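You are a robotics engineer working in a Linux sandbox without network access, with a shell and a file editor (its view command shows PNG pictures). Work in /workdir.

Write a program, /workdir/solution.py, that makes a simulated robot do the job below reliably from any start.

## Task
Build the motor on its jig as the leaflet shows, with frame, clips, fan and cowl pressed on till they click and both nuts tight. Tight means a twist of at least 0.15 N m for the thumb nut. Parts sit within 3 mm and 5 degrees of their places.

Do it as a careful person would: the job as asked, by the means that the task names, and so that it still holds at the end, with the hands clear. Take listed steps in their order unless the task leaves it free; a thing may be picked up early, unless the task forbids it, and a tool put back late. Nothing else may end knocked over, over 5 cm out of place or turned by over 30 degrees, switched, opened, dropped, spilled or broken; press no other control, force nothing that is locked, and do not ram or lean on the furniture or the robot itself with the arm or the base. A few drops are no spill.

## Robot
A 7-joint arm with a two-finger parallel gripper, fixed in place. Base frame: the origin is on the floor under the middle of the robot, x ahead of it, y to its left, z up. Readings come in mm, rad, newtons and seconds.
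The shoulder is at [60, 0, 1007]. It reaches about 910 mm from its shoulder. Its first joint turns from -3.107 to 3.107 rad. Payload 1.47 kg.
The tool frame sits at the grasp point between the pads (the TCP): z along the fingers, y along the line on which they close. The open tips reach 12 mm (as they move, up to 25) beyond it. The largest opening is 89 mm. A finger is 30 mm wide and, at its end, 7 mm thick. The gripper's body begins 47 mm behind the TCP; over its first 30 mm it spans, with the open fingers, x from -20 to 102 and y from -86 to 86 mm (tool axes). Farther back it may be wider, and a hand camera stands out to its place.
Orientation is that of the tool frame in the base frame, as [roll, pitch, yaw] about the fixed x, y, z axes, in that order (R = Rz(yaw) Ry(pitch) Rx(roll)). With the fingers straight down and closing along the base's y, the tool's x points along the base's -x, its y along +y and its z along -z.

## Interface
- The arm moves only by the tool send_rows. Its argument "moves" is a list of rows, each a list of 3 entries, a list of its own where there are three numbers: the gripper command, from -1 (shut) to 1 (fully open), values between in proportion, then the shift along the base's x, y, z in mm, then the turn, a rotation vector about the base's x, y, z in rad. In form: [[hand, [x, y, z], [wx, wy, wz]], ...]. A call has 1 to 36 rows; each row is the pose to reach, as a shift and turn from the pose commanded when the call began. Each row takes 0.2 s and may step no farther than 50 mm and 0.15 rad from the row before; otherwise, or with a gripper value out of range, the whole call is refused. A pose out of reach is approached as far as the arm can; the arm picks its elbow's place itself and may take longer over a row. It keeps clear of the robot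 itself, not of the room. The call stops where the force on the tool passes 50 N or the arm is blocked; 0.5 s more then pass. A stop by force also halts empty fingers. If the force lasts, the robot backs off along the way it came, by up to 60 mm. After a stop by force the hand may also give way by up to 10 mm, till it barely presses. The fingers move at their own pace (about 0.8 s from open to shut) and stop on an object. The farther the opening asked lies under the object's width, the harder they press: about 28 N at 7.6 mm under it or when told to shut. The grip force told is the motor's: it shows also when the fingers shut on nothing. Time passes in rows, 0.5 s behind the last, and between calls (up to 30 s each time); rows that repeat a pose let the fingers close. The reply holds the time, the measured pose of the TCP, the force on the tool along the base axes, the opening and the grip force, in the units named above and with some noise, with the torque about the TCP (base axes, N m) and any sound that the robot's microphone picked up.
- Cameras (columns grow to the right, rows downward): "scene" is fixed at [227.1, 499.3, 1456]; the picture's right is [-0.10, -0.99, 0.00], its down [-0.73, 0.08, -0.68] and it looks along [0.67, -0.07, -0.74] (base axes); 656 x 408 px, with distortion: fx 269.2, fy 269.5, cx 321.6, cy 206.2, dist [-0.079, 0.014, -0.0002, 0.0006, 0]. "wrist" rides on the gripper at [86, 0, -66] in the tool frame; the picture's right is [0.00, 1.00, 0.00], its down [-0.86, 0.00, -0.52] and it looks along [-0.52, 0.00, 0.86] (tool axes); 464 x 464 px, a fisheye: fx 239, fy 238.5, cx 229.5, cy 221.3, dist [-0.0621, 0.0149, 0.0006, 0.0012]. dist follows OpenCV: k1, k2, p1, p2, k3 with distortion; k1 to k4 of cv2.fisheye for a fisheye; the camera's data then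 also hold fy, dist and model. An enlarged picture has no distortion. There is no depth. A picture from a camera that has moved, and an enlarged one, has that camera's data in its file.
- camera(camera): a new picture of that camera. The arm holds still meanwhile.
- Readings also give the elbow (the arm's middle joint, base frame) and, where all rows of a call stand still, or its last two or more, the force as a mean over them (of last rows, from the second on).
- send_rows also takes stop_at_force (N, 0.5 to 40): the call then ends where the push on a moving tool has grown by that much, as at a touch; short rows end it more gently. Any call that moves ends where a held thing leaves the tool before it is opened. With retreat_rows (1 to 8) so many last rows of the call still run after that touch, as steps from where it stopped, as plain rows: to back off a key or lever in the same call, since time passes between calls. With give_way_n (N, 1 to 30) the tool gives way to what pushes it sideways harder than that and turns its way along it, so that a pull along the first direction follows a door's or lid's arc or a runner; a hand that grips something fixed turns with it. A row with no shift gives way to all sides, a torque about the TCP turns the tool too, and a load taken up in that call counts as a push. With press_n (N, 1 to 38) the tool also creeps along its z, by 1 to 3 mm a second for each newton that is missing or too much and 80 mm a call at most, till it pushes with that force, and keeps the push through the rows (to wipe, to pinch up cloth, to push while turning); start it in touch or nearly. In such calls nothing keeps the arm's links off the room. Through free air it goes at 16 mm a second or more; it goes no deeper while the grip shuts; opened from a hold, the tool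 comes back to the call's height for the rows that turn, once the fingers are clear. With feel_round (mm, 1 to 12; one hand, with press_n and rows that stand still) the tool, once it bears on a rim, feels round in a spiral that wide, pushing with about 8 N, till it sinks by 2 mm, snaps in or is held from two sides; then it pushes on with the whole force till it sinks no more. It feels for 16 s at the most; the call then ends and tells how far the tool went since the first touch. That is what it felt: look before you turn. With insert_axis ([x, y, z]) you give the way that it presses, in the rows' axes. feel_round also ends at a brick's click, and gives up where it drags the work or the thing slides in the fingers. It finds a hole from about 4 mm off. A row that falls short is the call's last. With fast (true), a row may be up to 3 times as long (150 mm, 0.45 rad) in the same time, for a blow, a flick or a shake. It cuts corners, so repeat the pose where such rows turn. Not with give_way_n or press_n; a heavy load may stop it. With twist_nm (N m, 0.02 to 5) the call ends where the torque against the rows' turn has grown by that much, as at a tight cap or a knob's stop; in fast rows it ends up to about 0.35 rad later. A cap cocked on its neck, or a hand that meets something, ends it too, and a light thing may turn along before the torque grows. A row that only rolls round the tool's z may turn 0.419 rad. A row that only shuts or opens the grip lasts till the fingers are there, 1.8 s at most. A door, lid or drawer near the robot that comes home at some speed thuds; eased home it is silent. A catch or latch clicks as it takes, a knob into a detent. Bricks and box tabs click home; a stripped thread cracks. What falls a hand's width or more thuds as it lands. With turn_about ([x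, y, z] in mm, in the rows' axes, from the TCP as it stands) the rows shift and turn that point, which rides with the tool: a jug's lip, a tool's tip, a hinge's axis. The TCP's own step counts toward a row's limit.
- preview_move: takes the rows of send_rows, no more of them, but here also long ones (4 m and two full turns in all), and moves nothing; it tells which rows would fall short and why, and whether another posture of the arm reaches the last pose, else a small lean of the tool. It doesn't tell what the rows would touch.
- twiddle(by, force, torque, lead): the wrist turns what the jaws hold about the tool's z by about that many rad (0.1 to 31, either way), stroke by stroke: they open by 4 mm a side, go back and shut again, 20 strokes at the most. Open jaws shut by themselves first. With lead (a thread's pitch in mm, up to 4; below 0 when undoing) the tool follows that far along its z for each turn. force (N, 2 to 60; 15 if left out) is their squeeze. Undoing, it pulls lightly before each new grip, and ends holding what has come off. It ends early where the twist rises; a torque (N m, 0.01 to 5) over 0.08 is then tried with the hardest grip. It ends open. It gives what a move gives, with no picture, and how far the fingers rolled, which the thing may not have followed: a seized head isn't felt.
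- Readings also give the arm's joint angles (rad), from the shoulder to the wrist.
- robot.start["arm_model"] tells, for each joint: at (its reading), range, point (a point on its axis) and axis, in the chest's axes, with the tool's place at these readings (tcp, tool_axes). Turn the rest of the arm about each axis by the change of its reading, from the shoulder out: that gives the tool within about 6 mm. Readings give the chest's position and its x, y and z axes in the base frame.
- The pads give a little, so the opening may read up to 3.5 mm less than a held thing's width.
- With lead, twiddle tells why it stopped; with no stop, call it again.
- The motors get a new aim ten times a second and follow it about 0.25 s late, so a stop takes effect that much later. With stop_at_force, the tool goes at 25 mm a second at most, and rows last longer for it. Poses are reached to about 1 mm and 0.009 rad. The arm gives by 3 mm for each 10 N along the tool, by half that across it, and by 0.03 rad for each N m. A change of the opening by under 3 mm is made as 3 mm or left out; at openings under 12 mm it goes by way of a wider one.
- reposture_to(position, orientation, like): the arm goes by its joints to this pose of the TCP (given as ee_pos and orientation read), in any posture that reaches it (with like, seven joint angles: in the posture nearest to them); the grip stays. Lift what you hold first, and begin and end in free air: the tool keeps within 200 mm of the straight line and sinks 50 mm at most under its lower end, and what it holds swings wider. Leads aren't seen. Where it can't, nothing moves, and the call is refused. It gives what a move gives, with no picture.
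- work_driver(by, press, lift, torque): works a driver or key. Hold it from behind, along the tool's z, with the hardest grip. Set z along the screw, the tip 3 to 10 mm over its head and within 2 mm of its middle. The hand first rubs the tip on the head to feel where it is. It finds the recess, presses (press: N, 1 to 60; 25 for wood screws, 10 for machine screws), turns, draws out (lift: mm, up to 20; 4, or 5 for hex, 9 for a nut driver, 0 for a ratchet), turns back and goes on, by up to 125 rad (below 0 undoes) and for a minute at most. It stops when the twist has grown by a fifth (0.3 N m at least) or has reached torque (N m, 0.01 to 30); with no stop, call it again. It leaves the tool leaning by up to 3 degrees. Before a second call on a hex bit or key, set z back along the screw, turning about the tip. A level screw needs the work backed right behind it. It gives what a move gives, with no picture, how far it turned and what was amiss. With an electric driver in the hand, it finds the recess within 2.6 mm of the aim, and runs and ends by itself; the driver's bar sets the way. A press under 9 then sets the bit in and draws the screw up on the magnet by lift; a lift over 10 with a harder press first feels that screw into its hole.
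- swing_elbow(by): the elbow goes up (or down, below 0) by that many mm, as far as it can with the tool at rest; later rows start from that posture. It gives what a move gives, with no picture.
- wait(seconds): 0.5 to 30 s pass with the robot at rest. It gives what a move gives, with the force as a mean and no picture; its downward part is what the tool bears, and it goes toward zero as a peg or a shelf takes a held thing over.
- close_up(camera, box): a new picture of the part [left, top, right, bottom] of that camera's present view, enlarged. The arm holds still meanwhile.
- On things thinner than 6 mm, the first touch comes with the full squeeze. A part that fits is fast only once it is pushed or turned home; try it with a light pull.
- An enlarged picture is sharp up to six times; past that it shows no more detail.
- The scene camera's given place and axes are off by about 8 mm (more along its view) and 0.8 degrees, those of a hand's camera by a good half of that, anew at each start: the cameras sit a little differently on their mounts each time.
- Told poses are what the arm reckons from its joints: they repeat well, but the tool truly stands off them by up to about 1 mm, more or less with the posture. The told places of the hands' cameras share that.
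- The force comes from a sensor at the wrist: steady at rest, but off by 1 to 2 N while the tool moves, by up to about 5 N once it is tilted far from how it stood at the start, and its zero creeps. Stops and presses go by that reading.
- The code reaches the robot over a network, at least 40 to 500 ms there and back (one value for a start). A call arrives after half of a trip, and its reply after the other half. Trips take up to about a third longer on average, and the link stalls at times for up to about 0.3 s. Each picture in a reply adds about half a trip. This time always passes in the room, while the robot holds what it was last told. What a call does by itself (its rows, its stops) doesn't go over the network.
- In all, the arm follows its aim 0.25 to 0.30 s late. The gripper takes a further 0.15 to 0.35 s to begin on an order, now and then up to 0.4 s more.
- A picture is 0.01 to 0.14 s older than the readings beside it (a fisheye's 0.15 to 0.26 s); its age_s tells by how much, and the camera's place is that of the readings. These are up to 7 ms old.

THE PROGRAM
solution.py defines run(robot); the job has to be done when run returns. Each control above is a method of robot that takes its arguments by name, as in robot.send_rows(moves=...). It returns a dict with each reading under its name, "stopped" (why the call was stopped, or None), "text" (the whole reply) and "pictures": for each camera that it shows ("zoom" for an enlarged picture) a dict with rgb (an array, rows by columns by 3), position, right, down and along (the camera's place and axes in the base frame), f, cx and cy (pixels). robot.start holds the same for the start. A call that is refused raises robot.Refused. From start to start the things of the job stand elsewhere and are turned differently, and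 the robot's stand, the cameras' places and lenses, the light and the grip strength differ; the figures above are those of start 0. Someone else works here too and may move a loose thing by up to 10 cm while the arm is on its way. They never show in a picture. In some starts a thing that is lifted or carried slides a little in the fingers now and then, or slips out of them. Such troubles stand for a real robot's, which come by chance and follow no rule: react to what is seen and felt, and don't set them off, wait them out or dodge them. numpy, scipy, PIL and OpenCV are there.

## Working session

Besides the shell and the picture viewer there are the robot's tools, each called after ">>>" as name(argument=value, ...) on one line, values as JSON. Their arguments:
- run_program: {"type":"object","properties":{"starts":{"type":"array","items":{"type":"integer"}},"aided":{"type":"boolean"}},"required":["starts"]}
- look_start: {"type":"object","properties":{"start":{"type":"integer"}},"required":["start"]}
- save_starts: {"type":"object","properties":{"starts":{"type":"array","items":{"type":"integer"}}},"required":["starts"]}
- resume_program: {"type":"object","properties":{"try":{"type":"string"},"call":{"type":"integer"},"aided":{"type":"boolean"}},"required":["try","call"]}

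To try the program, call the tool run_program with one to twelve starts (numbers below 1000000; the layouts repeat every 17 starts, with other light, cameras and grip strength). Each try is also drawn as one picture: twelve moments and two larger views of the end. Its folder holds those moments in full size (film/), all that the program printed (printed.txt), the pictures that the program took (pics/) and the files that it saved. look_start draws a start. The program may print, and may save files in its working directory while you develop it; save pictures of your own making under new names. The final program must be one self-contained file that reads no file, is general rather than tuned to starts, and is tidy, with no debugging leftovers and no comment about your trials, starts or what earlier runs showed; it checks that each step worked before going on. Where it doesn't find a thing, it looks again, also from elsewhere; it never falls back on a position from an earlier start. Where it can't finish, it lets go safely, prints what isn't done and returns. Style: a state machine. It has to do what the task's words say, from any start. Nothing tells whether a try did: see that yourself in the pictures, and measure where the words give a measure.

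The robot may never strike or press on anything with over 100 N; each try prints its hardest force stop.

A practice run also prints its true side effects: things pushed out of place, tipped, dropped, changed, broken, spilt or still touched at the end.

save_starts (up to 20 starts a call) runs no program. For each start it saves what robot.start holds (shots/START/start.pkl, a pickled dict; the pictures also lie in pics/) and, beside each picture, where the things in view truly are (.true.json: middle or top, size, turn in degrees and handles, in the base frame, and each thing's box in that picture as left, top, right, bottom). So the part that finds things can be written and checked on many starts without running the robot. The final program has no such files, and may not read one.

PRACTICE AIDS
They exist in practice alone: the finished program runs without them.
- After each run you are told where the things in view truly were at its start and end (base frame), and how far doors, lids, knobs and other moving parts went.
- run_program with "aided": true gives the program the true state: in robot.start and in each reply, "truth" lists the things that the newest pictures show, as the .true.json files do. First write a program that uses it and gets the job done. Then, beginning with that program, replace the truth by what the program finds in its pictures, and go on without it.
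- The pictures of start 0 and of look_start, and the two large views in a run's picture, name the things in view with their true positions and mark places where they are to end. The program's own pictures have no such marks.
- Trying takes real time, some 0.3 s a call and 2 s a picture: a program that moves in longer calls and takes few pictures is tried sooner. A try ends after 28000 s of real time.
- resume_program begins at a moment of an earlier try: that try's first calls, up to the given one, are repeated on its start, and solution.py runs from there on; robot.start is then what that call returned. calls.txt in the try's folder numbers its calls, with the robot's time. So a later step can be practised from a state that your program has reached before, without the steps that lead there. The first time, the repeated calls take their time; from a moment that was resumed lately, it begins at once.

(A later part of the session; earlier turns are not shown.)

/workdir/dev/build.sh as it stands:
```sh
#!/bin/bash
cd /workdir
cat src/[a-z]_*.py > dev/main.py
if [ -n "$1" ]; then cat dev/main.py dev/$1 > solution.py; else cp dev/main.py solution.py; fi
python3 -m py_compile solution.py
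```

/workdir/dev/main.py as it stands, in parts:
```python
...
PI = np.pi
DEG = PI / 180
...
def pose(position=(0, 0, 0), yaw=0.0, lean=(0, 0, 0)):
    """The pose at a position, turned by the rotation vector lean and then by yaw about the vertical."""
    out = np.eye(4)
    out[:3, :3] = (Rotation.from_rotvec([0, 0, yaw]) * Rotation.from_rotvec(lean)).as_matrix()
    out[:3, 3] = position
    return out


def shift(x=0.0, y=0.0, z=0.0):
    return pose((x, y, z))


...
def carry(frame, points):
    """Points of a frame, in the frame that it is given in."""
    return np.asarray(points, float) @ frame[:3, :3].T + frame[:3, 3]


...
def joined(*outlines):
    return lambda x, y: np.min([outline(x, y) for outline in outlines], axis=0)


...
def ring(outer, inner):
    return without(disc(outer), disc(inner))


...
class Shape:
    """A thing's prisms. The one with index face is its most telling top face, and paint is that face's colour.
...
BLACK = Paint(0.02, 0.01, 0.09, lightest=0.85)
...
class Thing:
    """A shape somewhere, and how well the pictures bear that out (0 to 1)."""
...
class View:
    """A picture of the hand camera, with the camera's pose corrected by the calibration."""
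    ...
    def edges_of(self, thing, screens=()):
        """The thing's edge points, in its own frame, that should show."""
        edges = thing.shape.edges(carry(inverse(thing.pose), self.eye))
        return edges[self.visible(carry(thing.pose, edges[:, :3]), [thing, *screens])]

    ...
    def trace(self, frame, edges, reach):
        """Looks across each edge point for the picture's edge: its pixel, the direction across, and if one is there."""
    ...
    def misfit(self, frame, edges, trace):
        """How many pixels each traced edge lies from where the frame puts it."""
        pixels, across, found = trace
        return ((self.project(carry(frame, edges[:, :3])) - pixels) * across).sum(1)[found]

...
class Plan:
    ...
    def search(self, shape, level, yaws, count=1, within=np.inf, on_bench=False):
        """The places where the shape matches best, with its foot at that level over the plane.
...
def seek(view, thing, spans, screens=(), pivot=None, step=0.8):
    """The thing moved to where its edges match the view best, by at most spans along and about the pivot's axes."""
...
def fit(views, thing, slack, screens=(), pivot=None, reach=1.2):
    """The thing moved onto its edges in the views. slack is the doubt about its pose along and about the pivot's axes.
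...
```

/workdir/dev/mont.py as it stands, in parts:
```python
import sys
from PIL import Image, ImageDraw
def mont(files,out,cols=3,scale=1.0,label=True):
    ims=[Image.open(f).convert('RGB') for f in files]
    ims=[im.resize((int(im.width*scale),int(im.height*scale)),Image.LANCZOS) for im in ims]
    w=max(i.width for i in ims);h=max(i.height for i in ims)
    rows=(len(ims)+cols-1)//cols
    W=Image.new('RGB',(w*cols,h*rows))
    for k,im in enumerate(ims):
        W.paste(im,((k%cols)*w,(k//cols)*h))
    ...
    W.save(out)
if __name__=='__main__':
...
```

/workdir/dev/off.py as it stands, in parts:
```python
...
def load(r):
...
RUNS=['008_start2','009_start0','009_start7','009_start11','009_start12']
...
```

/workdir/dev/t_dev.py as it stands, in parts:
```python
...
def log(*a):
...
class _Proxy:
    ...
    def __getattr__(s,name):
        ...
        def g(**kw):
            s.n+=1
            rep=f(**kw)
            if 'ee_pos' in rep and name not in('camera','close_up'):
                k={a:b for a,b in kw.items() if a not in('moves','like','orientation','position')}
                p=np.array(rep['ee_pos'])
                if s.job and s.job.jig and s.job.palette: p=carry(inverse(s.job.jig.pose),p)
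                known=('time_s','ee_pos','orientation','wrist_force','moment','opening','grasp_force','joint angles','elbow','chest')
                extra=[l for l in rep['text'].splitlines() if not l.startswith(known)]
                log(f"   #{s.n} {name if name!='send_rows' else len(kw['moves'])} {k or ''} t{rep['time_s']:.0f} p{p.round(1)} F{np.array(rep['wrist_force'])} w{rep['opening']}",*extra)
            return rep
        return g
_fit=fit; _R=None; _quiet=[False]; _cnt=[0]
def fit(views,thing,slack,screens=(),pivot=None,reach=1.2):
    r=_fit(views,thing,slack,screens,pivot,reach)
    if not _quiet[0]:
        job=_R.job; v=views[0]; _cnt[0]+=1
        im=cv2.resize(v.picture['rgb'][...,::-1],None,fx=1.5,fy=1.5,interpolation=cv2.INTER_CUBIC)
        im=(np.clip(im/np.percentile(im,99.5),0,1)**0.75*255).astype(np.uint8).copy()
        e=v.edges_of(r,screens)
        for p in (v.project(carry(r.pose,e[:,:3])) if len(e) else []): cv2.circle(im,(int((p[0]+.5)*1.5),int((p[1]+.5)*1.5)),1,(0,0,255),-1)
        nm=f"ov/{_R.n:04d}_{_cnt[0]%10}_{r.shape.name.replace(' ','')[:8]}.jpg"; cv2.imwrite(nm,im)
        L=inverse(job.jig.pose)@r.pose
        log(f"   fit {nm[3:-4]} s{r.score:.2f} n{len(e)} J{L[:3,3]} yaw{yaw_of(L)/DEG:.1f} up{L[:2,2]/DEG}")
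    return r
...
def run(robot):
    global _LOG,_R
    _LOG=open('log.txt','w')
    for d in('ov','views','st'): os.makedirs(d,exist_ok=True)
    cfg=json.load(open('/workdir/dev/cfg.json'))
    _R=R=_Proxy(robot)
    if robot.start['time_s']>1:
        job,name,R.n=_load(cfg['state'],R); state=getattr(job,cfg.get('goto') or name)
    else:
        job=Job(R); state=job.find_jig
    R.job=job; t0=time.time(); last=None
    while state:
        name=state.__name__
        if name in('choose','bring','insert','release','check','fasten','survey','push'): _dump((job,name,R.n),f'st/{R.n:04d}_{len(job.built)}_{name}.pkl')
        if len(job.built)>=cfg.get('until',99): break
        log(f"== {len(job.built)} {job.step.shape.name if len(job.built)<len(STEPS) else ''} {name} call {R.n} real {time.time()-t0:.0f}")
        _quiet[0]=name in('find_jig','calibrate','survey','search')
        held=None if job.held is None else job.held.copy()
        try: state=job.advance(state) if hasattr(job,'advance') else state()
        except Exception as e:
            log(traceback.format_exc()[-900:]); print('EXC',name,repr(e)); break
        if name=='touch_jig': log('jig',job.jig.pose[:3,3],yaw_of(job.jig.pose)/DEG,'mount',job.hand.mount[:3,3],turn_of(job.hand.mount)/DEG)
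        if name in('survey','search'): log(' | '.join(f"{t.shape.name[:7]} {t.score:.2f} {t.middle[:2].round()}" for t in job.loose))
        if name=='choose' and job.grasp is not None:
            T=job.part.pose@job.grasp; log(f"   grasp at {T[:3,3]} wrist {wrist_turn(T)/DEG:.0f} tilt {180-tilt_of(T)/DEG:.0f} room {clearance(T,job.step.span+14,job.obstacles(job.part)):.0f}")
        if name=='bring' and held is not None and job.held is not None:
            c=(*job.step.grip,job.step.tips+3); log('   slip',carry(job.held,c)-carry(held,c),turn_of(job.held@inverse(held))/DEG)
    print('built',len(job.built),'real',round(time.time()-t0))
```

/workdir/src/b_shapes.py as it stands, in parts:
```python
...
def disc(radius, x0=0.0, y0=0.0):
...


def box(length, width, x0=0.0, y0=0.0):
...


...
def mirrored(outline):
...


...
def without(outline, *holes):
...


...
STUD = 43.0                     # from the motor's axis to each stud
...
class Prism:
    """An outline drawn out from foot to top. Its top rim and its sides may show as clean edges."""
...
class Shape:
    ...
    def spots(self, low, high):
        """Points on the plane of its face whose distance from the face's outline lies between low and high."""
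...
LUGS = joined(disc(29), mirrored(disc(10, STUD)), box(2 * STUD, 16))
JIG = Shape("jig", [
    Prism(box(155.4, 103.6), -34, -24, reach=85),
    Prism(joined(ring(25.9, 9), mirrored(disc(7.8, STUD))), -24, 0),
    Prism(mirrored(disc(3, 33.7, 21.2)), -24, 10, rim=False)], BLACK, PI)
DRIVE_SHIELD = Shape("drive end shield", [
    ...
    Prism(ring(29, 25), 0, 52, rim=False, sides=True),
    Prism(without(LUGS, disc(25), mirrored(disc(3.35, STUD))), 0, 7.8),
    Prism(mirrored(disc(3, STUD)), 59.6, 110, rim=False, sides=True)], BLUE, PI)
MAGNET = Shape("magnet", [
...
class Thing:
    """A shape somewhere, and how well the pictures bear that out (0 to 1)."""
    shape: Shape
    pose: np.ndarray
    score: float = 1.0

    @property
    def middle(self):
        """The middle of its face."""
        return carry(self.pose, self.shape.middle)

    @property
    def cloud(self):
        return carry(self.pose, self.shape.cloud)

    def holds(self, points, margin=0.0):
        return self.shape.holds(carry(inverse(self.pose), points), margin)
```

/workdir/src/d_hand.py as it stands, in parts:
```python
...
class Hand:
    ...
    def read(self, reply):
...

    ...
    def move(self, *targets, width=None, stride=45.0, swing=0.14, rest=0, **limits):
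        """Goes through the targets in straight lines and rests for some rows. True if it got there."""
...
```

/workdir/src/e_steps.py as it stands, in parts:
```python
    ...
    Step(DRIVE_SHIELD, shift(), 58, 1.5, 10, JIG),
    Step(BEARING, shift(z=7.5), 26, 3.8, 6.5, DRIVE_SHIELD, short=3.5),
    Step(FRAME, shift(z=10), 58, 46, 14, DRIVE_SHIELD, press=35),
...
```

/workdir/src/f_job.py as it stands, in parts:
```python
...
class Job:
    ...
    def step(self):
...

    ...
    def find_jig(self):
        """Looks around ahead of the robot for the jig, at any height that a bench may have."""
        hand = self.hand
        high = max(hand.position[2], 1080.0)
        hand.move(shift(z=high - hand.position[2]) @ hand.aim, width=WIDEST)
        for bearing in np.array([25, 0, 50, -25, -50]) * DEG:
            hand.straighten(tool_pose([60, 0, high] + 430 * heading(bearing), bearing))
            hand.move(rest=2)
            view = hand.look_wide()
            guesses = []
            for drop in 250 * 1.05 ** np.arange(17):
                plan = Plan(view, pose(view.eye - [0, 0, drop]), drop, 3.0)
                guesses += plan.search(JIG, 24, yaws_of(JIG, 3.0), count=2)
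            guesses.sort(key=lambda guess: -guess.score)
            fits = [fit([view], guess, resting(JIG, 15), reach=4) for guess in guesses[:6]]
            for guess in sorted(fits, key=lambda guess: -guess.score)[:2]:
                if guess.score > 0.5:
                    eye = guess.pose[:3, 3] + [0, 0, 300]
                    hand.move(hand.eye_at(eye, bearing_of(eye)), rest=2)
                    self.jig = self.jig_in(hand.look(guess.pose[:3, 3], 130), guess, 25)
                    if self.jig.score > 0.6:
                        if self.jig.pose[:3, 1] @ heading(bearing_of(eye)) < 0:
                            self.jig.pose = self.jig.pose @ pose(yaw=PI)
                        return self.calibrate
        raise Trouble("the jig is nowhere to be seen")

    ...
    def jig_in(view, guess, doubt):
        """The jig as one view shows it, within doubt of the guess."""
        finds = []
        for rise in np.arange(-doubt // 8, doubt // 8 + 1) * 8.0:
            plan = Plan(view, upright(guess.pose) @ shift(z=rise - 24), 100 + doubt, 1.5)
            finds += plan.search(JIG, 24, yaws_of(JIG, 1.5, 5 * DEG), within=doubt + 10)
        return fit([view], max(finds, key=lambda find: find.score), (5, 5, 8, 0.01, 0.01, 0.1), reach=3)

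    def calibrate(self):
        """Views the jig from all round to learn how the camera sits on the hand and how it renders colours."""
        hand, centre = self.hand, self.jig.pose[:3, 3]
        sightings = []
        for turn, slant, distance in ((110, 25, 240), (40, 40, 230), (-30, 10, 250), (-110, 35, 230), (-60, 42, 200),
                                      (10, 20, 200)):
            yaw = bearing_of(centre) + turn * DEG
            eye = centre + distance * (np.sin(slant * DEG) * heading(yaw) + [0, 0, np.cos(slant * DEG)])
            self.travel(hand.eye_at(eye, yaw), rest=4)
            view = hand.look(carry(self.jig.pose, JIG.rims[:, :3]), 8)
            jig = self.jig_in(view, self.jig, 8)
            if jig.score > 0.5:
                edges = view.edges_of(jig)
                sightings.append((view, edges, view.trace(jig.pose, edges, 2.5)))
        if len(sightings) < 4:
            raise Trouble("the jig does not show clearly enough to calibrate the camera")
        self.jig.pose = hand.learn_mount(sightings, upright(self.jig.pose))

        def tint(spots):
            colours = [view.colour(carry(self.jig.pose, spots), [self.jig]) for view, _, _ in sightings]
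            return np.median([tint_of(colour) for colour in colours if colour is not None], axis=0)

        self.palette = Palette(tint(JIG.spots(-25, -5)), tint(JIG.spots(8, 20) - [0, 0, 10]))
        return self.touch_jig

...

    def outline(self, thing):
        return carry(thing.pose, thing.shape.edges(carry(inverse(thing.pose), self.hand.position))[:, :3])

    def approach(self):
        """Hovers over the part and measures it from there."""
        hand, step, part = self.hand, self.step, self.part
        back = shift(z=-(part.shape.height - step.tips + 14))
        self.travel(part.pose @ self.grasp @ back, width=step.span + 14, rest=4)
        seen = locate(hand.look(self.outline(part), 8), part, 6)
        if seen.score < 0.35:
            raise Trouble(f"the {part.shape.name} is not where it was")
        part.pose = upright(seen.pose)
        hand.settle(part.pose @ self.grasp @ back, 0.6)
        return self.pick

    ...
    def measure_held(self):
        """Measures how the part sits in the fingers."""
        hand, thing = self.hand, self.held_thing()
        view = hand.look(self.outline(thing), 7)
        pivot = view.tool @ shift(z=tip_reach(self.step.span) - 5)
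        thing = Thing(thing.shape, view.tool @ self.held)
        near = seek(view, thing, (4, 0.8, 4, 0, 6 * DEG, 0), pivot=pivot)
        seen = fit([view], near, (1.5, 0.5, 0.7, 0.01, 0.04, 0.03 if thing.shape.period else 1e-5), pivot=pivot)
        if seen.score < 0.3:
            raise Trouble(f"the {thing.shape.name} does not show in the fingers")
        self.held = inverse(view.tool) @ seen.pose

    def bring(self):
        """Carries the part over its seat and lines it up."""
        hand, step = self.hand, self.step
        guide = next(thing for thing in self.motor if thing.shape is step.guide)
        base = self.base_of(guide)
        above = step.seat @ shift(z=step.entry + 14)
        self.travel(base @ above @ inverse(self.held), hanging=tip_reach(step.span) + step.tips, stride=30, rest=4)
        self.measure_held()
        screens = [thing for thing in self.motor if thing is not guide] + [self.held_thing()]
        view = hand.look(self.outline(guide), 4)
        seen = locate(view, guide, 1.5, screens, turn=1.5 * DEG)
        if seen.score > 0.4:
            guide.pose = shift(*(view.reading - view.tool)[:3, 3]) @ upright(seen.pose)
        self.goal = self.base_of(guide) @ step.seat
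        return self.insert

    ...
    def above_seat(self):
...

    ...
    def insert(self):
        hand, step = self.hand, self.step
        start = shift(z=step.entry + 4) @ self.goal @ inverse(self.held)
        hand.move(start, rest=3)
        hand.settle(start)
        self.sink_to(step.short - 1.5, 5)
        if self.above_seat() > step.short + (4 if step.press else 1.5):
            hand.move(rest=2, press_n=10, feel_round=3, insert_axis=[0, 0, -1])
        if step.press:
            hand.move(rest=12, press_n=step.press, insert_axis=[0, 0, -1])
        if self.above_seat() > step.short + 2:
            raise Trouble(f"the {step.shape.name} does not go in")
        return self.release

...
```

```bash
cd /workdir; sed -n '/touch_jig/,$p' runs/010_start0/log.txt | cut -c1-260; ls runs/010_start0/ov; python3 dev/mont.py pics/m.png 4 0.6 runs/010_start0/ov/*
```

```text
== 0 drive end shield touch_jig call 18 real 23
   #19 17  t48 p[ 0.1  0.6 45.3] F[ 0.6 -0.2  0.2] w29.7 joints allow a turn about the tool's z of: [2.269, -4.887]
   #20 12 {'stop_at_force': 3} t50 p[-0.3  0.4 24.3] F[ 0.2 -0.1  0.1] w29.7 joints allow a turn about the tool's z of: [2.269, -4.887] stopped in row 9: the force on the tool changed by as much as was asked; the commanded pose now lies on the row's line, as f
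jig [593.89 254.9  774.21] -44.95577063444927 mount [ 2.18 -4.37 -1.93] [ 0.02  0.19 -0.03]
== 0 drive end shield survey call 20 real 24
   #21 17  t54 p[ 293.7 -123.3  260.8] F[-0.1  0.4  0. ] w88.8 mean force: [0.17, -0.03, 0.14] joints allow a turn about the tool's z of: [3.316, -3.142]
   #23 8  t59 p[249.6   5.9 250. ] F[ 0.3  0.5 -0.1] w88.8 mean force: [0.38, 0.35, -0.06] joints allow a turn about the tool's z of: [3.316, -3.142]
   #25 8  t64 p[ 83.8  35.  264.7] F[ 0.2  0.5 -0.1] w88.8 mean force: [-0.27, 0.57, -0.18] joints allow a turn about the tool's z of: [3.316, -3.142]
   #27 8  t70 p[  95.7 -112.5  268.8] F[0.2 0.3 0.3] w88.8 mean force: [-0.05, 0.04, 0.04] joints allow a turn about the tool's z of: [3.142, -2.967]
   #29 9  t75 p[-114.4 -116.8  269.7] F[-0.3  0.2  0.1] w88.8 mean force: [-0.09, 0.61, 0.08] joints allow a turn about the tool's z of: [2.967, -2.967]
   #31 8  t80 p[-103.6   43.8  269.2] F[0.3 0.2 0.5] w88.8 mean force: [0.54, 0.41, 0.43] joints allow a turn about the tool's z of: [3.142, -3.142]
   #33 9  t85 p[-296.    43.4  269.3] F[0.  0.3 0.1] w88.8 mean force: [-0.15, 0.56, 0.14] joints allow a turn about the tool's z of: [3.142, -3.316]
   #35 8  t90 p[-322.5 -115.6  268.8] F[-0.2  0.2 -0.6] w88.8 mean force: [-0.44, 0.04, -0.44] joints allow a turn about the tool's z of: [2.967, -2.967]
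fan 0.89 [658. 143.] | sleeve 0.85 [763. -39.] | clip 0.84 [644.  37.] | drive e 0.83 [334. 317.] | thumb n 0.82 [829.  -7.] | cowl 0.81 [754.  70.] | magnet 0.80 [380. 438.] | brush 0.77 [595.   8.] | fan end 0.76 [433. 362.] | sleeve 0.76 [ 747. -102.] | thu
== 0 drive end shield choose call 36 real 58
   grasp at [333.67 316.74 763.1 ] wrist -73 tilt 0 room 23
== 0 drive end shield approach call 36 real 58
   #37 22  t100 p[-228.  -140.6   25.7] F[0.3 0.6 0.2] w71.9 mean force: [0.42, 0.8, -0.2] joints allow a turn about the tool's z of: [1.745, -5.061]
   fit 0038_1_driveend s0.88 n226 J[-228.19 -140.05  -33.43] yaw20.8 up[0.   0.08]
== 0 drive end shield pick call 38 real 61
   #39 10 {'stop_at_force': 6} t103 p[-227.4 -139.9  -10.5] F[0.2 0.6 0.1] w71.9 mean force: [0.31, 0.55, -0.06] joints allow a turn about the tool's z of: [2.443, -5.061]
   #40 2  t105 p[-227.4 -139.8  -10.3] F[-0.2  0.2  0.2] w58.1 mean force: [0.1, 0.41, 0.09] joints allow a turn about the tool's z of: [2.443, -5.061]
   #41 3  t107 p[-227.9 -140.2    9.2] F[ 0.2  0.2 -1.3] w58.1 joints allow a turn about the tool's z of: [1.745, -5.061]
== 0 drive end shield bring call 41 real 64
   #42 24  t112 p[ 1.1  0.1 47. ] F[ 0.   0.1 -1.1] w58.1 mean force: [0.12, 0.4, -1.22] joints allow a turn about the tool's z of: [2.269, -4.712]
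   fit 0043_2_driveend s0.77 n218 J[ 0.72  0.07 24.23] yaw-0.1 up[-0.24  0.08]
   fit 0044_3_jig s0.75 n178 J[-0.01  0.08 -0.21] yaw0.0 up[-0.18  0.01]
   slip [ 0.13 -0.11 -0.2 ] [0.15 0.13 0.16]
== 0 drive end shield insert call 44 real 68
   #45 4  t115 p[ 0.7 -0.4 36.6] F[ 0.3  0.2 -1.1] w58.1 mean force: [0.24, 0.34, -1.32] joints allow a turn about the tool's z of: [2.269, -4.712]
   #46 5  t116 p[ 0.8 -0.2 37.4] F[ 0.2  0.3 -0.8] w58.1 mean force: [0.26, 0.36, -0.76] joints allow a turn about the tool's z of: [2.269, -4.712]
   #47 5 {'stop_at_force': 5} t118 p[ 1.1  0.6 24. ] F[-0.2  0.6  0.3] w58.1 joints allow a turn about the tool's z of: [2.269, -4.887] stopped in row 5: the force on the tool changed by as much as was asked; the commanded pose now lies on the row's line, as f
== 0 drive end shield release call 47 real 71
   #48 2  t120 p[ 1.1  0.6 24.1] F[0.3 0.7 0.1] w65.7 mean force: [0.28, 0.66, 0.21] joints allow a turn about the tool's z of: [2.269, -4.887]
   #49 4  t122 p[ 0.9  0.1 58. ] F[0.1 0.2 0.3] w65.7 joints allow a turn about the tool's z of: [2.269, -4.712]
== 0 drive end shield check call 49 real 72
   #50 5  t124 p[ 1.   0.6 58.6] F[0.4 0.3 0.2] w88.4 mean force: [0.22, 0.33, 0.21] joints allow a turn about the tool's z of: [2.269, -4.712]
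   fit 0051_4_driveend s0.85 n226 J[0.47 0.46 1.14] yaw-0.2 up[-0.25  0.21]
== 1 bearing choose call 51 real 73
   grasp at [763.66 197.45 786.97] wrist -31 tilt 4 room 10
== 1 bearing approach call 51 real 73
   #52 16  t128 p[159.7  77.7  31.4] F[ 0.1  0.4 -0.3] w39.6 mean force: [0.28, 0.47, -0.2] joints allow a turn about the tool's z of: [2.618, -3.84]
   fit 0053_5_bearing s0.98 n139 J[161.82  79.62 -15.04] yaw29.9 up[0.09 0.04]
   #54 5  t131 p[159.3  78.7  32. ] F[0.  0.7 0.2] w39.6 mean force: [0.15, 0.83, 0.17] joints allow a turn about the tool's z of: [2.618, -3.84]
== 1 bearing pick call 54 real 75
   #55 6 {'stop_at_force': 6} t133 p[160.6  78.3  13.4] F[0.1 0.3 0.3] w39.6 mean force: [0.09, 0.52, 0.21] joints allow a turn about the tool's z of: [2.618, -3.84]
   #56 2  t134 p[160.6  78.3  13.5] F[-0.1  0.5  0.4] w25.7 mean force: [0.01, 0.51, 0.28] joints allow a turn about the tool's z of: [2.618, -3.84]
   #57 3  t136 p[161.3  79.   33.3] F[0.5 0.5 0.1] w25.7 joints allow a turn about the tool's z of: [2.618, -3.84]
== 1 bearing bring call 57 real 77
   #58 20  t141 p[-1.8 -0.  57.5] F[0.2 0.7 0.1] w25.7 mean force: [0.32, 0.74, -0.02] joints allow a turn about the tool's z of: [2.269, -4.887]
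   fit 0059_6_bearing s1.00 n131 J[ 0.17  0.14 29.37] yaw0.1 up[0.21 0.38]
   fit 0060_7_driveend s0.85 n152 J[0.44 0.44 0.97] yaw-0.2 up[-0.31  0.19]
   slip [ 0.3  -0.14 -0.33] [-0.2  -0.04 -0.  ]
== 1 bearing insert call 60 real 81
   #61 4  t143 p[-1.7 -0.1 46.6] F[0.  0.4 0.4] w25.7 mean force: [0.1, 0.41, 0.19] joints allow a turn about the tool's z of: [2.269, -4.887]
   #62 4 {'stop_at_force': 5} t145 p[-1.5  0.  40.3] F[-0.4  0.4  3. ] w25.7 joints allow a turn about the tool's z of: [2.269, -4.887]
== 1 bearing release call 62 real 83
   #63 2  t146 p[-1.6  0.2 39.8] F[0.7 1.  1.8] w33.7 mean force: [0.42, 0.97, 2.2] joints allow a turn about the tool's z of: [2.269, -4.887]
   #64 2  t148 p[-1.8 -0.3 54.6] F[0.3 0.7 0.2] w33.7 joints allow a turn about the tool's z of: [2.269, -4.887]
== 1 bearing check call 64 real 84
   #65 5  t150 p[-1.8  0.4 55.5] F[0.  0.9 0.1] w88.8 mean force: [0.08, 0.85, 0.29] joints allow a turn about the tool's z of: [2.269, -4.887]
   fit 0066_8_bearing s0.99 n139 J[0.33 0.13 8.99] yaw-0.2 up[0.04 0.02]
== 2 frame choose call 66 real 86
   grasp at [506.26 427.88 807.83] wrist -63 tilt 0 room 23
== 2 frame approach call 66 real 86
   #67 14  t154 p[-184.    60.3  111.7] F[0.2 0.4 0.5] w71.9 mean force: [0.33, 0.77, 0.2] joints allow a turn about the tool's z of: [2.094, -4.538]
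   fit 0068_9_frame s0.73 n441 J[-184.18   60.56  -33.08] yaw25.5 up[-0.03 -0.02]
== 2 frame pick call 68 real 87
   #69 18 {'stop_at_force': 6} t159 p[-184.5   60.5   34.7] F[0.4 0.7 0.4] w71.9 mean force: [0.36, 0.78, 0.48] joints allow a turn about the tool's z of: [2.443, -4.712]
   #70 2  t162 p[-184.3   60.5   35. ] F[-0.5 -0.4  0.8] w58.1 mean force: [0.26, 0.64, 0.59] joints allow a turn about the tool's z of: [2.443, -4.712]
   #71 3  t163 p[-184.3   60.2   54.6] F[ 0.   0.3 -5. ] w58.1 joints allow a turn about the tool's z of: [2.443, -4.712]
== 2 frame bring call 71 real 90
   #72 21  t168 p[  0.3  -0.1 106.9] F[ 0.1  0.5 -5.2] w58.1 mean force: [0.25, 0.64, -5.28] joints allow a turn about the tool's z of: [2.269, -4.712]
   fit 0073_0_frame s0.71 n387 J[ 0.36  0.09 38.73] yaw-0.2 up[-0.02  0.11]
   fit 0074_1_driveend s0.70 n74 J[0.38 0.27 1.01] yaw0.2 up[-0.05  0.01]
   slip [-0.04 -0.19  0.17] [0.02 0.08 0.02]
== 2 frame insert call 74 real 94
   #75 4  t171 p[ 0.1 -0.5 97.1] F[-0.2  0.4 -5.2] w58.1 mean force: [0.12, 0.44, -5.3] joints allow a turn about the tool's z of: [2.269, -4.712]
   #76 5  t172 p[ 0.7  0.3 97.2] F[ 0.2  0.7 -5.4] w58.1 mean force: [0.19, 0.72, -5.5] joints allow a turn about the tool's z of: [2.269, -4.712]
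   #77 5  t174 p[ 0.3  0.2 97.4] F[ 0.2  0.7 -5.6] w58.1 mean force: [0.03, 0.61, -5.59] joints allow a turn about the tool's z of: [2.269, -4.712]
   #78 5  t176 p[ 0.6  0.2 97.1] F[ 0.1  0.7 -5.1] w58.1 mean force: [0.05, 0.77, -5.2] joints allow a turn about the tool's z of: [2.269, -4.712]
   #79 5  t178 p[ 0.1 -0.2 97. ] F[ 0.   0.8 -5.3] w58.1 mean force: [0.07, 0.74, -5.43] joints allow a turn about the tool's z of: [2.269, -4.712]
   #80 6 {'stop_at_force': 5} t180 p[ 0.1  0.4 80.2] F[ 0.5  0.8 -3.5] w58.1 joints allow a turn about the tool's z of: [2.269, -4.712] stopped in row 6: the force on the tool changed by as much as was asked; the commanded pose now lies on the row's line, as f
   #81 12 {'press_n': 35, 'insert_axis': [0, 0, -1]} t183 p[ 3.1  0.7 48.7] F[-5.8 -5.1 16.8] w58.1 mean force: [-6.32, -4.03, 15.39] joints allow a turn about the tool's z of: [2.269, -4.712] heard: snap
== 2 frame release call 81 real 102
   #82 2  t186 p[ 3.   0.3 48.4] F[-0.1  0.4  0.2] w65.7 mean force: [-0.17, 0.5, -0.66] joints allow a turn about the tool's z of: [2.269, -4.712]
   #83 8  t188 p[  0.4  -0.2 110.3] F[0.6 0.8 0.2] w65.7 joints allow a turn about the tool's z of: [2.269, -4.712]
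== 2 frame check call 83 real 105
   #84 5  t190 p[  0.4  -0.  110.3] F[0.5 0.8 0.3] w88.8 mean force: [0.44, 0.86, 0.25] joints allow a turn about the tool's z of: [2.269, -4.712]
   fit 0085_2_frame s0.74 n435 J[ 0.81  0.21 11.03] yaw-0.8 up[-0.04 -0.01]
0038_1_driveend.jpg
0043_2_driveend.jpg
0044_3_jig.jpg
0051_4_driveend.jpg
0053_5_bearing.jpg
0059_6_bearing.jpg
0060_7_driveend.jpg
0066_8_bearing.jpg
0068_9_frame.jpg
0073_0_frame.jpg
0074_1_driveend.jpg
0085_2_frame.jpg
```

View /workdir/pics/m.png

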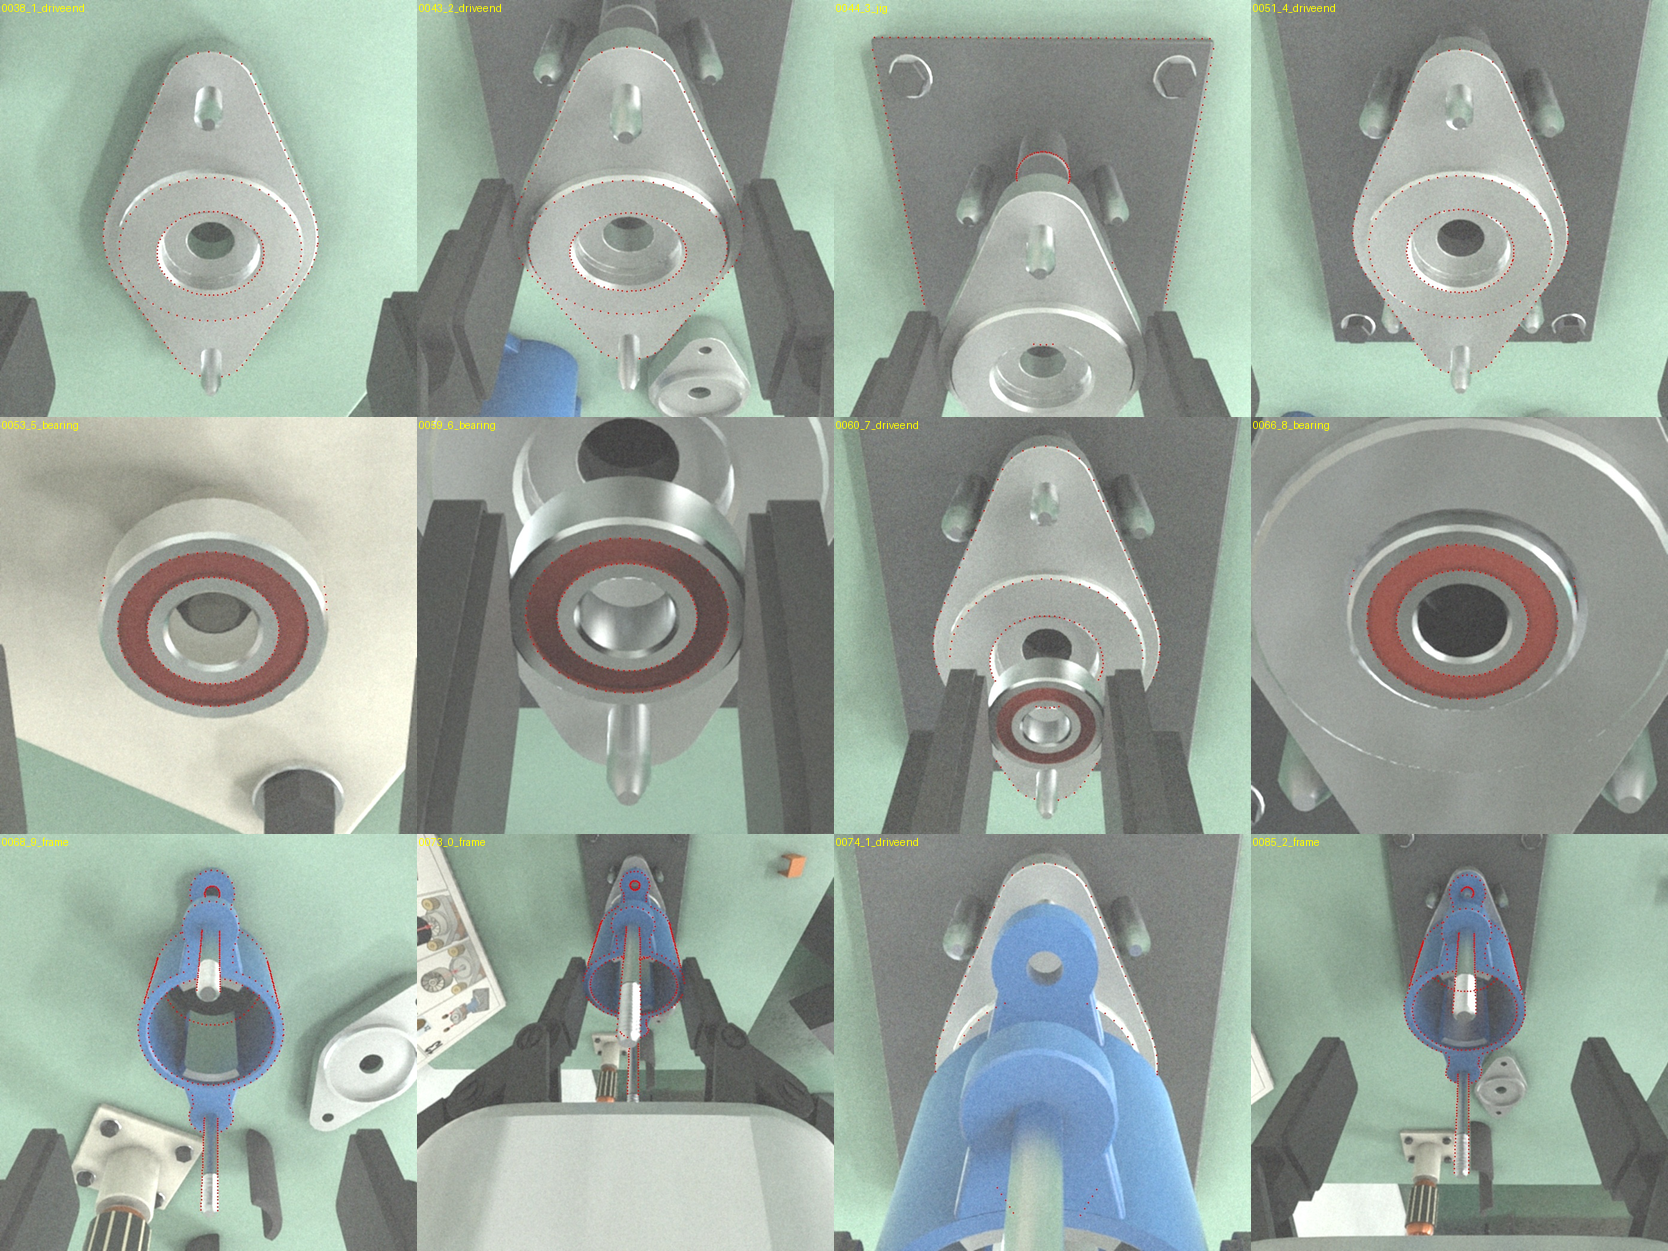

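```bash
cd /workdir; cat > dev/ed.py <<'E'
def sub(p,*pairs):
    p='/workdir/'+p; s=open(p).read()
    for a,b in zip(pairs[::2],pairs[1::2]):
        assert s.count(a)>=1,(p,a[:70])
        s=s.replace(a,b)
    open(p,'w').write(s)
def between(p,a,b,new):
    p='/workdir/'+p; s=open(p).read()
    i=s.index(a); j=s.index(b,i) if b else len(s)
    open(p,'w').write(s[:i]+new+s[j:])
E
cat > dev/ov.sh <<'E'
#!/bin/bash
# ov.sh run from to [cols scale]
cd /workdir; f=$(ls runs/$1*/ov/* | awk -F/ -v a=$2 -v b=$3 '{n=substr($NF,1,4)+0; if(n>=a&&n<=b)print}')
python3 dev/mont.py pics/m.png ${4:-4} ${5:-0.55} $f
E
chmod +x dev/ov.sh; cd dev; python3 - <<'E'
from ed import *
sub('src/b_shapes.py','Prism(box(155.4, 103.6), -34, -24, reach=85)','Prism(box(155.4, 103.6), -34, -25, reach=85)',
 'mirrored(disc(7.8, STUD))), -24, 0)','mirrored(disc(7.8, STUD))), -25, 0)','21.2)), -24, 10','21.2)), -25, 10',
 "    Prism(without(LUGS, disc(25), mirrored(disc(3.35, STUD))), 0, 7.8),\n","    Prism(mirrored(without(disc(10, STUD), disc(3.35, STUD))), 0, 7.8),\n",
 '''    @property
    def cloud(self):
        return carry(self.pose, self.shape.cloud)
''','''    @property
    def cloud(self):
        return carry(self.pose, self.shape.cloud)

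    @property
    def bounds(self):
        """Points that a picture of it should take in."""
        rims = self.shape.rims[:, :3]
        return carry(self.pose, np.vstack([rims, rims * [1, 1, 0]]))
''')
sub('src/f_job.py','search(JIG, 24,','search(JIG, 25,','rise - 24','rise - 25','JIG.spots(8, 20) - [0, 0, 10]','JIG.spots(8, 20) - [0, 0, 9]',
 'self.outline(part)','part.bounds','self.outline(thing)','thing.bounds','self.outline(guide)','guide.bounds')
between('src/f_job.py','    def outline(','    def approach(','')
between('src/f_job.py','        if step.press:\n','        if self.above_seat() > step.short + 2','''        if step.press:
            hand.sounds.clear()
            hand.move(shift(z=-5 - self.above_seat()) @ hand.aim, stride=1, rest=1, stop_at_force=25)
''')
sub('src/e_steps.py','shift(z=7.5)','shift(z=8)')
sub('dev/t_dev.py',"'elbow','chest')","'elbow','chest','joints allow','mean force')","if not l.startswith(known)]","if not l.startswith(known)]\n                extra=[l[:17] if l.startswith('stopped in row') and 'as much as was asked' in l else l for l in extra]\n                k={a[:4]:b for a,b in k.items()}")
E
cd ..; echo '{"until":6}' > dev/cfg.json; dev/build.sh t_dev.py
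```

```text
(no output)
```

>>> run_program(starts=[0])

```text
start 0: the program ran to its end; ended at 44 s after 18 calls; force stops 0; side effects: none; picture: runs/011_start0/film.png
truly, at the start (base frame, mm): drive end shield middle [334.0, 317.0, 752.0], turned -24.0 degrees; small ball bearing middle [765.0, 197.0, 762.0], turned -45.0 degrees; small ball bearing middle [804.0, 159.0, 762.0], turned -43.0 degrees; curved magnet middle [297.0, 513.0, 767.0], turned -61.0 degrees; curved magnet middle [380.0, 438.0, 767.0], turned 177.0 degrees; small armature middle [400.0, 520.0, 821.0], turned -45.0 degrees; brush plate middle [861.0, 101.0, 764.0], turned -45.0 degrees; small carbon brush middle [577.0, 80.0, 747.0], turned -69.0 degrees; spacer sleeve middle [763.0, -39.0, 750.0], turned -66.0 degrees; small carbon brush middle [595.0, 8.0, 747.0], turned -24.0 degrees; spacer sleeve middle [747.0, -102.0, 750.0], turned -66.0 degrees; fan end shield middle [433.0, 361.0, 748.0], turned -45.0 degrees; motor frame middle [506.0, 427.0, 795.0], turned -19.0 degrees; brush clip middle [508.0, 115.0, 748.0], turned -36.0 degrees; thumb nut middle [695.0, -2.0, 747.0], turned -30.0 degrees; brush clip middle [644.0, 37.0, 748.0], turned -32.0 degrees
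truly, at the end (base frame, mm): drive end shield middle [334.0, 317.0, 752.0], turned -24.0 degrees; small ball bearing middle [765.0, 197.0, 762.0], turned -45.0 degrees; small ball bearing middle [804.0, 159.0, 762.0], turned -43.0 degrees; curved magnet middle [297.0, 513.0, 767.0], turned -61.0 degrees; curved magnet middle [380.0, 438.0, 767.0], turned 177.0 degrees; small armature middle [400.0, 520.0, 821.0], turned -45.0 degrees; brush plate middle [861.0, 101.0, 764.0], turned -45.0 degrees; small carbon brush middle [577.0, 80.0, 747.0], turned -69.0 degrees; spacer sleeve middle [763.0, -39.0, 750.0], turned -66.0 degrees; small carbon brush middle [595.0, 8.0, 747.0], turned -24.0 degrees; spacer sleeve middle [747.0, -102.0, 750.0], turned -66.0 degrees; fan end shield middle [433.0, 361.0, 748.0], turned -45.0 degrees; motor frame middle [506.0, 427.0, 795.0], turned -19.0 degrees; brush clip middle [508.0, 115.0, 748.0], turned -36.0 degrees; thumb nut middle [695.0, -2.0, 747.0], turned -30.0 degrees; brush clip middle [644.0, 37.0, 748.0], turned -32.0 degrees
EXC calibrate Trouble('the jig does not show clearly enough to calibrate the camera')
built 0 real 23
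```

```bash
cd /workdir; grep -E "fit|heard" runs/011_start0/log.txt | head -13 | cut -c1-200; sed -n '/== 2 frame insert/,$p' runs/011_start0/log.txt | cut -c1-260; dev/ov.sh 011 84 999
```

```text
ls: cannot access 'runs/011*/ov/*': No such file or directory
Traceback (most recent call last):
  File "/workdir/dev/mont.py", line 14, in <module>
    mont(sys.argv[4:],sys.argv[1],int(sys.argv[2]),float(sys.argv[3]))
    ~~~~^^^^^^^^^^^^^^^^^^^^^^^^^^^^^^^^^^^^^^^^^^^^^^^^^^^^^^^^^^^^^^
  File "/workdir/dev/mont.py", line 6, in mont
    w=max(i.width for i in ims);h=max(i.height for i in ims)
ValueError: max() iterable argument is empty
```

View /workdir/pics/m.png

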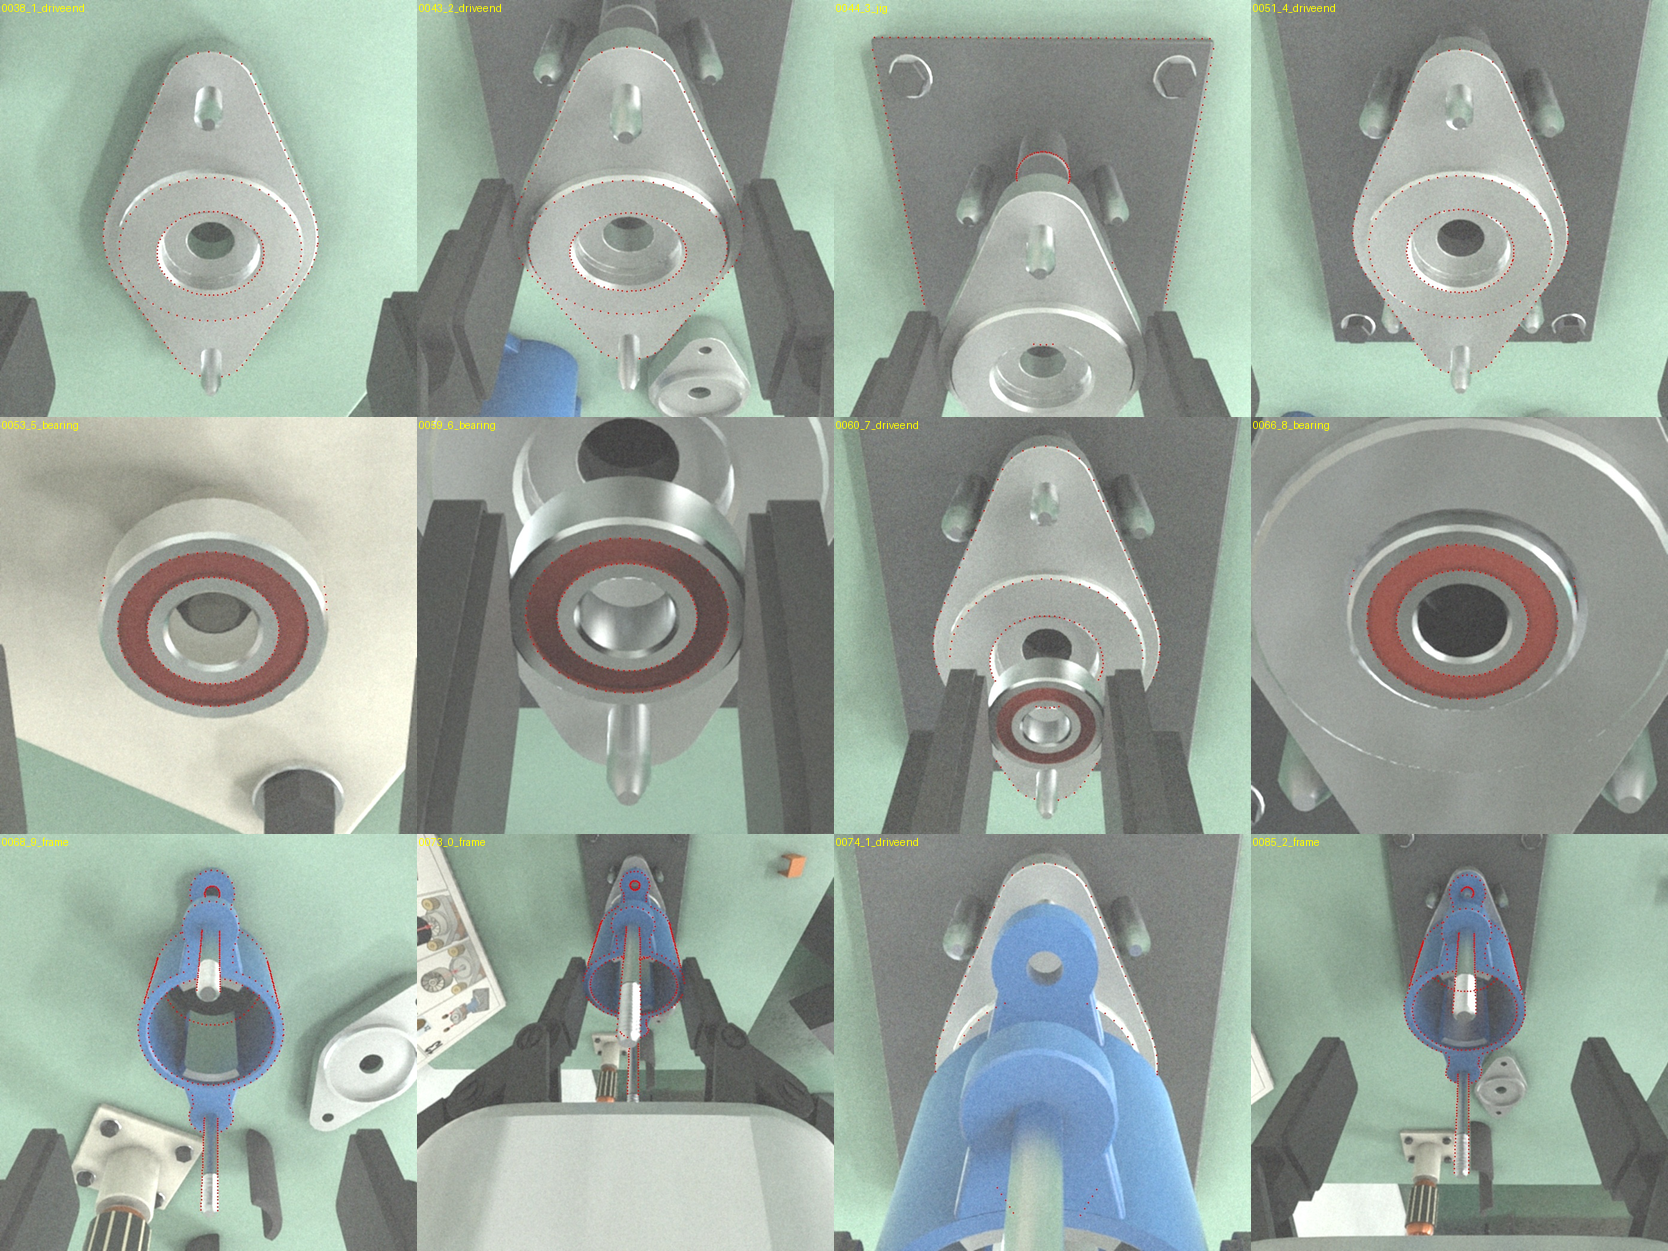

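```bash
cd /workdir/dev; cat > x4.py <<'E'
from off import *
import main
def jig(L,W,zp,R,Rh,Rp,zb):
    return Shape("jig",[Prism(box(L,W),-34,zp,reach=85),Prism(joined(ring(R,Rh),mirrored(disc(Rp,STUD))),zp,zb),Prism(mirrored(disc(3,33.7,21.2)),zp,10,rim=False)],BLACK,PI)
for r in RUNS:
    d,views,cal=load(r)
    J=Thing(jig(155.4,103.6,-24,25.9,9,7.8,0),d['J'])
    f=fit(cal,J,(5,5,5,.001,.001,.1))
    E=[v.edges_of(f) for v in cal]; T=[v.trace(f.pose,e,2.5) for v,e in zip(cal,E)]
    def deform(e,x):
        e=e.copy(); p=e[:,2]<-10; n=np.c_[e[:,4],-e[:,3]]
        rr=np.hypot(e[:,0],e[:,1])
        g=np.where(p,np.where(abs(n[:,0])>.5,x[0],x[1]),np.where(rr<12,x[3],np.where(rr<30,x[2],x[4])))
        e[:,:2]+=n*g[:,None]; e[p,2]+=x[5]; return e
    def err(x): return np.concatenate([v.misfit(f.pose@pose(x[6:9],x[9]/100),deform(e,x),t) for v,e,t in zip(cal,E,T)])
    x=least_squares(err,np.zeros(10),loss='cauchy',f_scale=.4).x
    raw=[View(v.picture,v.tool,v.width) for v in cal]
    sc=lambda S:[round(fit([v],seek(v,Thing(S,f.pose),(8,8,8,0,0,0),step=1.5),(5,5,8,.01,.01,.1),reach=3).score,2) for v in raw]
    print(r,round(f.score,2),x,sc(J.shape),sc(JIG))
E
python3 x4.py
```

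```text
008_start2 0.76 [-0.16 -0.3  -0.05  0.1   0.    0.11 -0.03  0.1   0.22  0.09] [0.77, 0.85, 0.73, 0.85] [0.85, 0.74, 0.77, 0.84]
009_start0 0.75 [ 0.04 -0.1   0.    0.09  0.07 -0.03 -0.02  0.04 -0.02  0.03] [0.58, 0.81, 0.87, 0.83] [0.57, 0.81, 0.85, 0.8]
009_start7 0.82 [ 0.02 -0.07 -0.03  0.1   0.   -0.02  0.    0.    0.04 -0.01] [0.89, 0.76, 0.95, 0.9, 0.82, 0.87] [0.92, 0.65, 0.94, 0.87, 0.78, 0.84]
009_start11 0.7 [ 0.08 -0.05 -0.16  0.09 -0.01 -0.18  0.01  0.01  0.09  0.03] [0.69, 0.67, 0.79, 0.81, 0.77] [0.74, 0.67, 0.77, 0.77, 0.75]
009_start12 0.8 [ 0.04 -0.12 -0.04  0.09  0.06  0.02  0.    0.04  0.02  0.  ] [0.83, 0.89, 0.85, 0.77, 0.75, 0.87] [0.8, 0.74, 0.84, 0.71, 0.74, 0.84]
```

```bash
cd /workdir/dev; python3 - <<'E'
from ed import *
sub('src/b_shapes.py','Prism(box(155.4, 103.6), -34, -25, reach=85)','Prism(box(155.4, 103.6), -34, -24.8, reach=85)',
 'Prism(joined(ring(25.9, 9), mirrored(disc(7.8, STUD))), -25, 0)','Prism(joined(ring(25.9, 9), mirrored(disc(7.8, STUD))), -25, -0.8)')
between('src/f_job.py','        finds = []\n        for rise in np.arange(-doubt','    def calibrate','''        near = seek(view, guess, (doubt, doubt, doubt, 0, 0, 0.15 * doubt * DEG), step=doubt / 10)
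        return fit([view], near, (5, 5, 8, 0.01, 0.01, 0.1), reach=3)

''')
sub('src/f_job.py','self.jig_in(view, self.jig, 8)','self.jig_in(view, self.jig, 14)')
sub('dev/t_dev.py',"        if name=='touch_jig'","        if name=='calibrate': log('cal',_scores[-8:])\n        if name=='touch_jig'","    if not _quiet[0]:","    _scores.append(round(r.score,2))\n    if not _quiet[0]:","_cnt=[0]","_cnt=[0]; _scores=[]")
E
cd ..; dev/build.sh t_dev.py
```

```text
(no output)
```

>>> run_program(starts=[0])

```text
start 0: the program ran to its end; ended at 311 s after 143 calls; force stops 0; side effects: mo magnet1 is still touched; picture: runs/012_start0/film.png
truly, at the start (base frame, mm): drive end shield middle [334.0, 317.0, 752.0], turned -24.0 degrees; small ball bearing middle [765.0, 197.0, 762.0], turned -45.0 degrees; small ball bearing middle [804.0, 159.0, 762.0], turned -43.0 degrees; curved magnet middle [297.0, 513.0, 767.0], turned -61.0 degrees; curved magnet middle [380.0, 438.0, 767.0], turned 177.0 degrees; small armature middle [400.0, 520.0, 821.0], turned -45.0 degrees; brush plate middle [861.0, 101.0, 764.0], turned -45.0 degrees; small carbon brush middle [577.0, 80.0, 747.0], turned -69.0 degrees; spacer sleeve middle [763.0, -39.0, 750.0], turned -66.0 degrees; small carbon brush middle [595.0, 8.0, 747.0], turned -24.0 degrees; spacer sleeve middle [747.0, -102.0, 750.0], turned -66.0 degrees; fan end shield middle [433.0, 361.0, 748.0], turned -45.0 degrees; motor frame middle [506.0, 427.0, 795.0], turned -19.0 degrees; brush clip middle [508.0, 115.0, 748.0], turned -36.0 degrees; thumb nut middle [695.0, -2.0, 747.0], turned -30.0 degrees; brush clip middle [644.0, 37.0, 748.0], turned -32.0 degrees
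truly, at the end (base frame, mm): drive end shield middle [594.0, 255.0, 786.0], turned -45.0 degrees; small ball bearing middle [594.0, 255.0, 786.0], turned -73.0 degrees; small ball bearing middle [804.0, 159.0, 762.0], turned -43.0 degrees; curved magnet middle [607.0, 267.0, 815.0], turned -46.0 degrees; curved magnet middle [580.0, 243.0, 854.0], turned 134.0 degrees; small armature middle [400.0, 520.0, 821.0], turned -45.0 degrees; brush plate middle [861.0, 101.0, 764.0], turned -45.0 degrees; small carbon brush middle [577.0, 80.0, 747.0], turned -69.0 degrees; small carbon brush middle [595.0, 8.0, 747.0], turned -24.0 degrees; fan end shield middle [433.0, 361.0, 748.0], turned -45.0 degrees; motor frame middle [594.0, 254.0, 840.0], turned -46.0 degrees; brush clip middle [508.0, 115.0, 748.0], turned -36.0 degrees; thumb nut middle [695.0, -2.0, 747.0], turned -30.0 degrees; brush clip middle [644.0, 37.0, 748.0], turned -32.0 degrees; cooling fan middle [658.0, 143.0, 747.0], turned -54.0 degrees; fan cowl middle [754.0, 69.0, 752.0], turned -39.0 degrees
EXC insert Trouble('the magnet does not go in')
built 4 real 161
```

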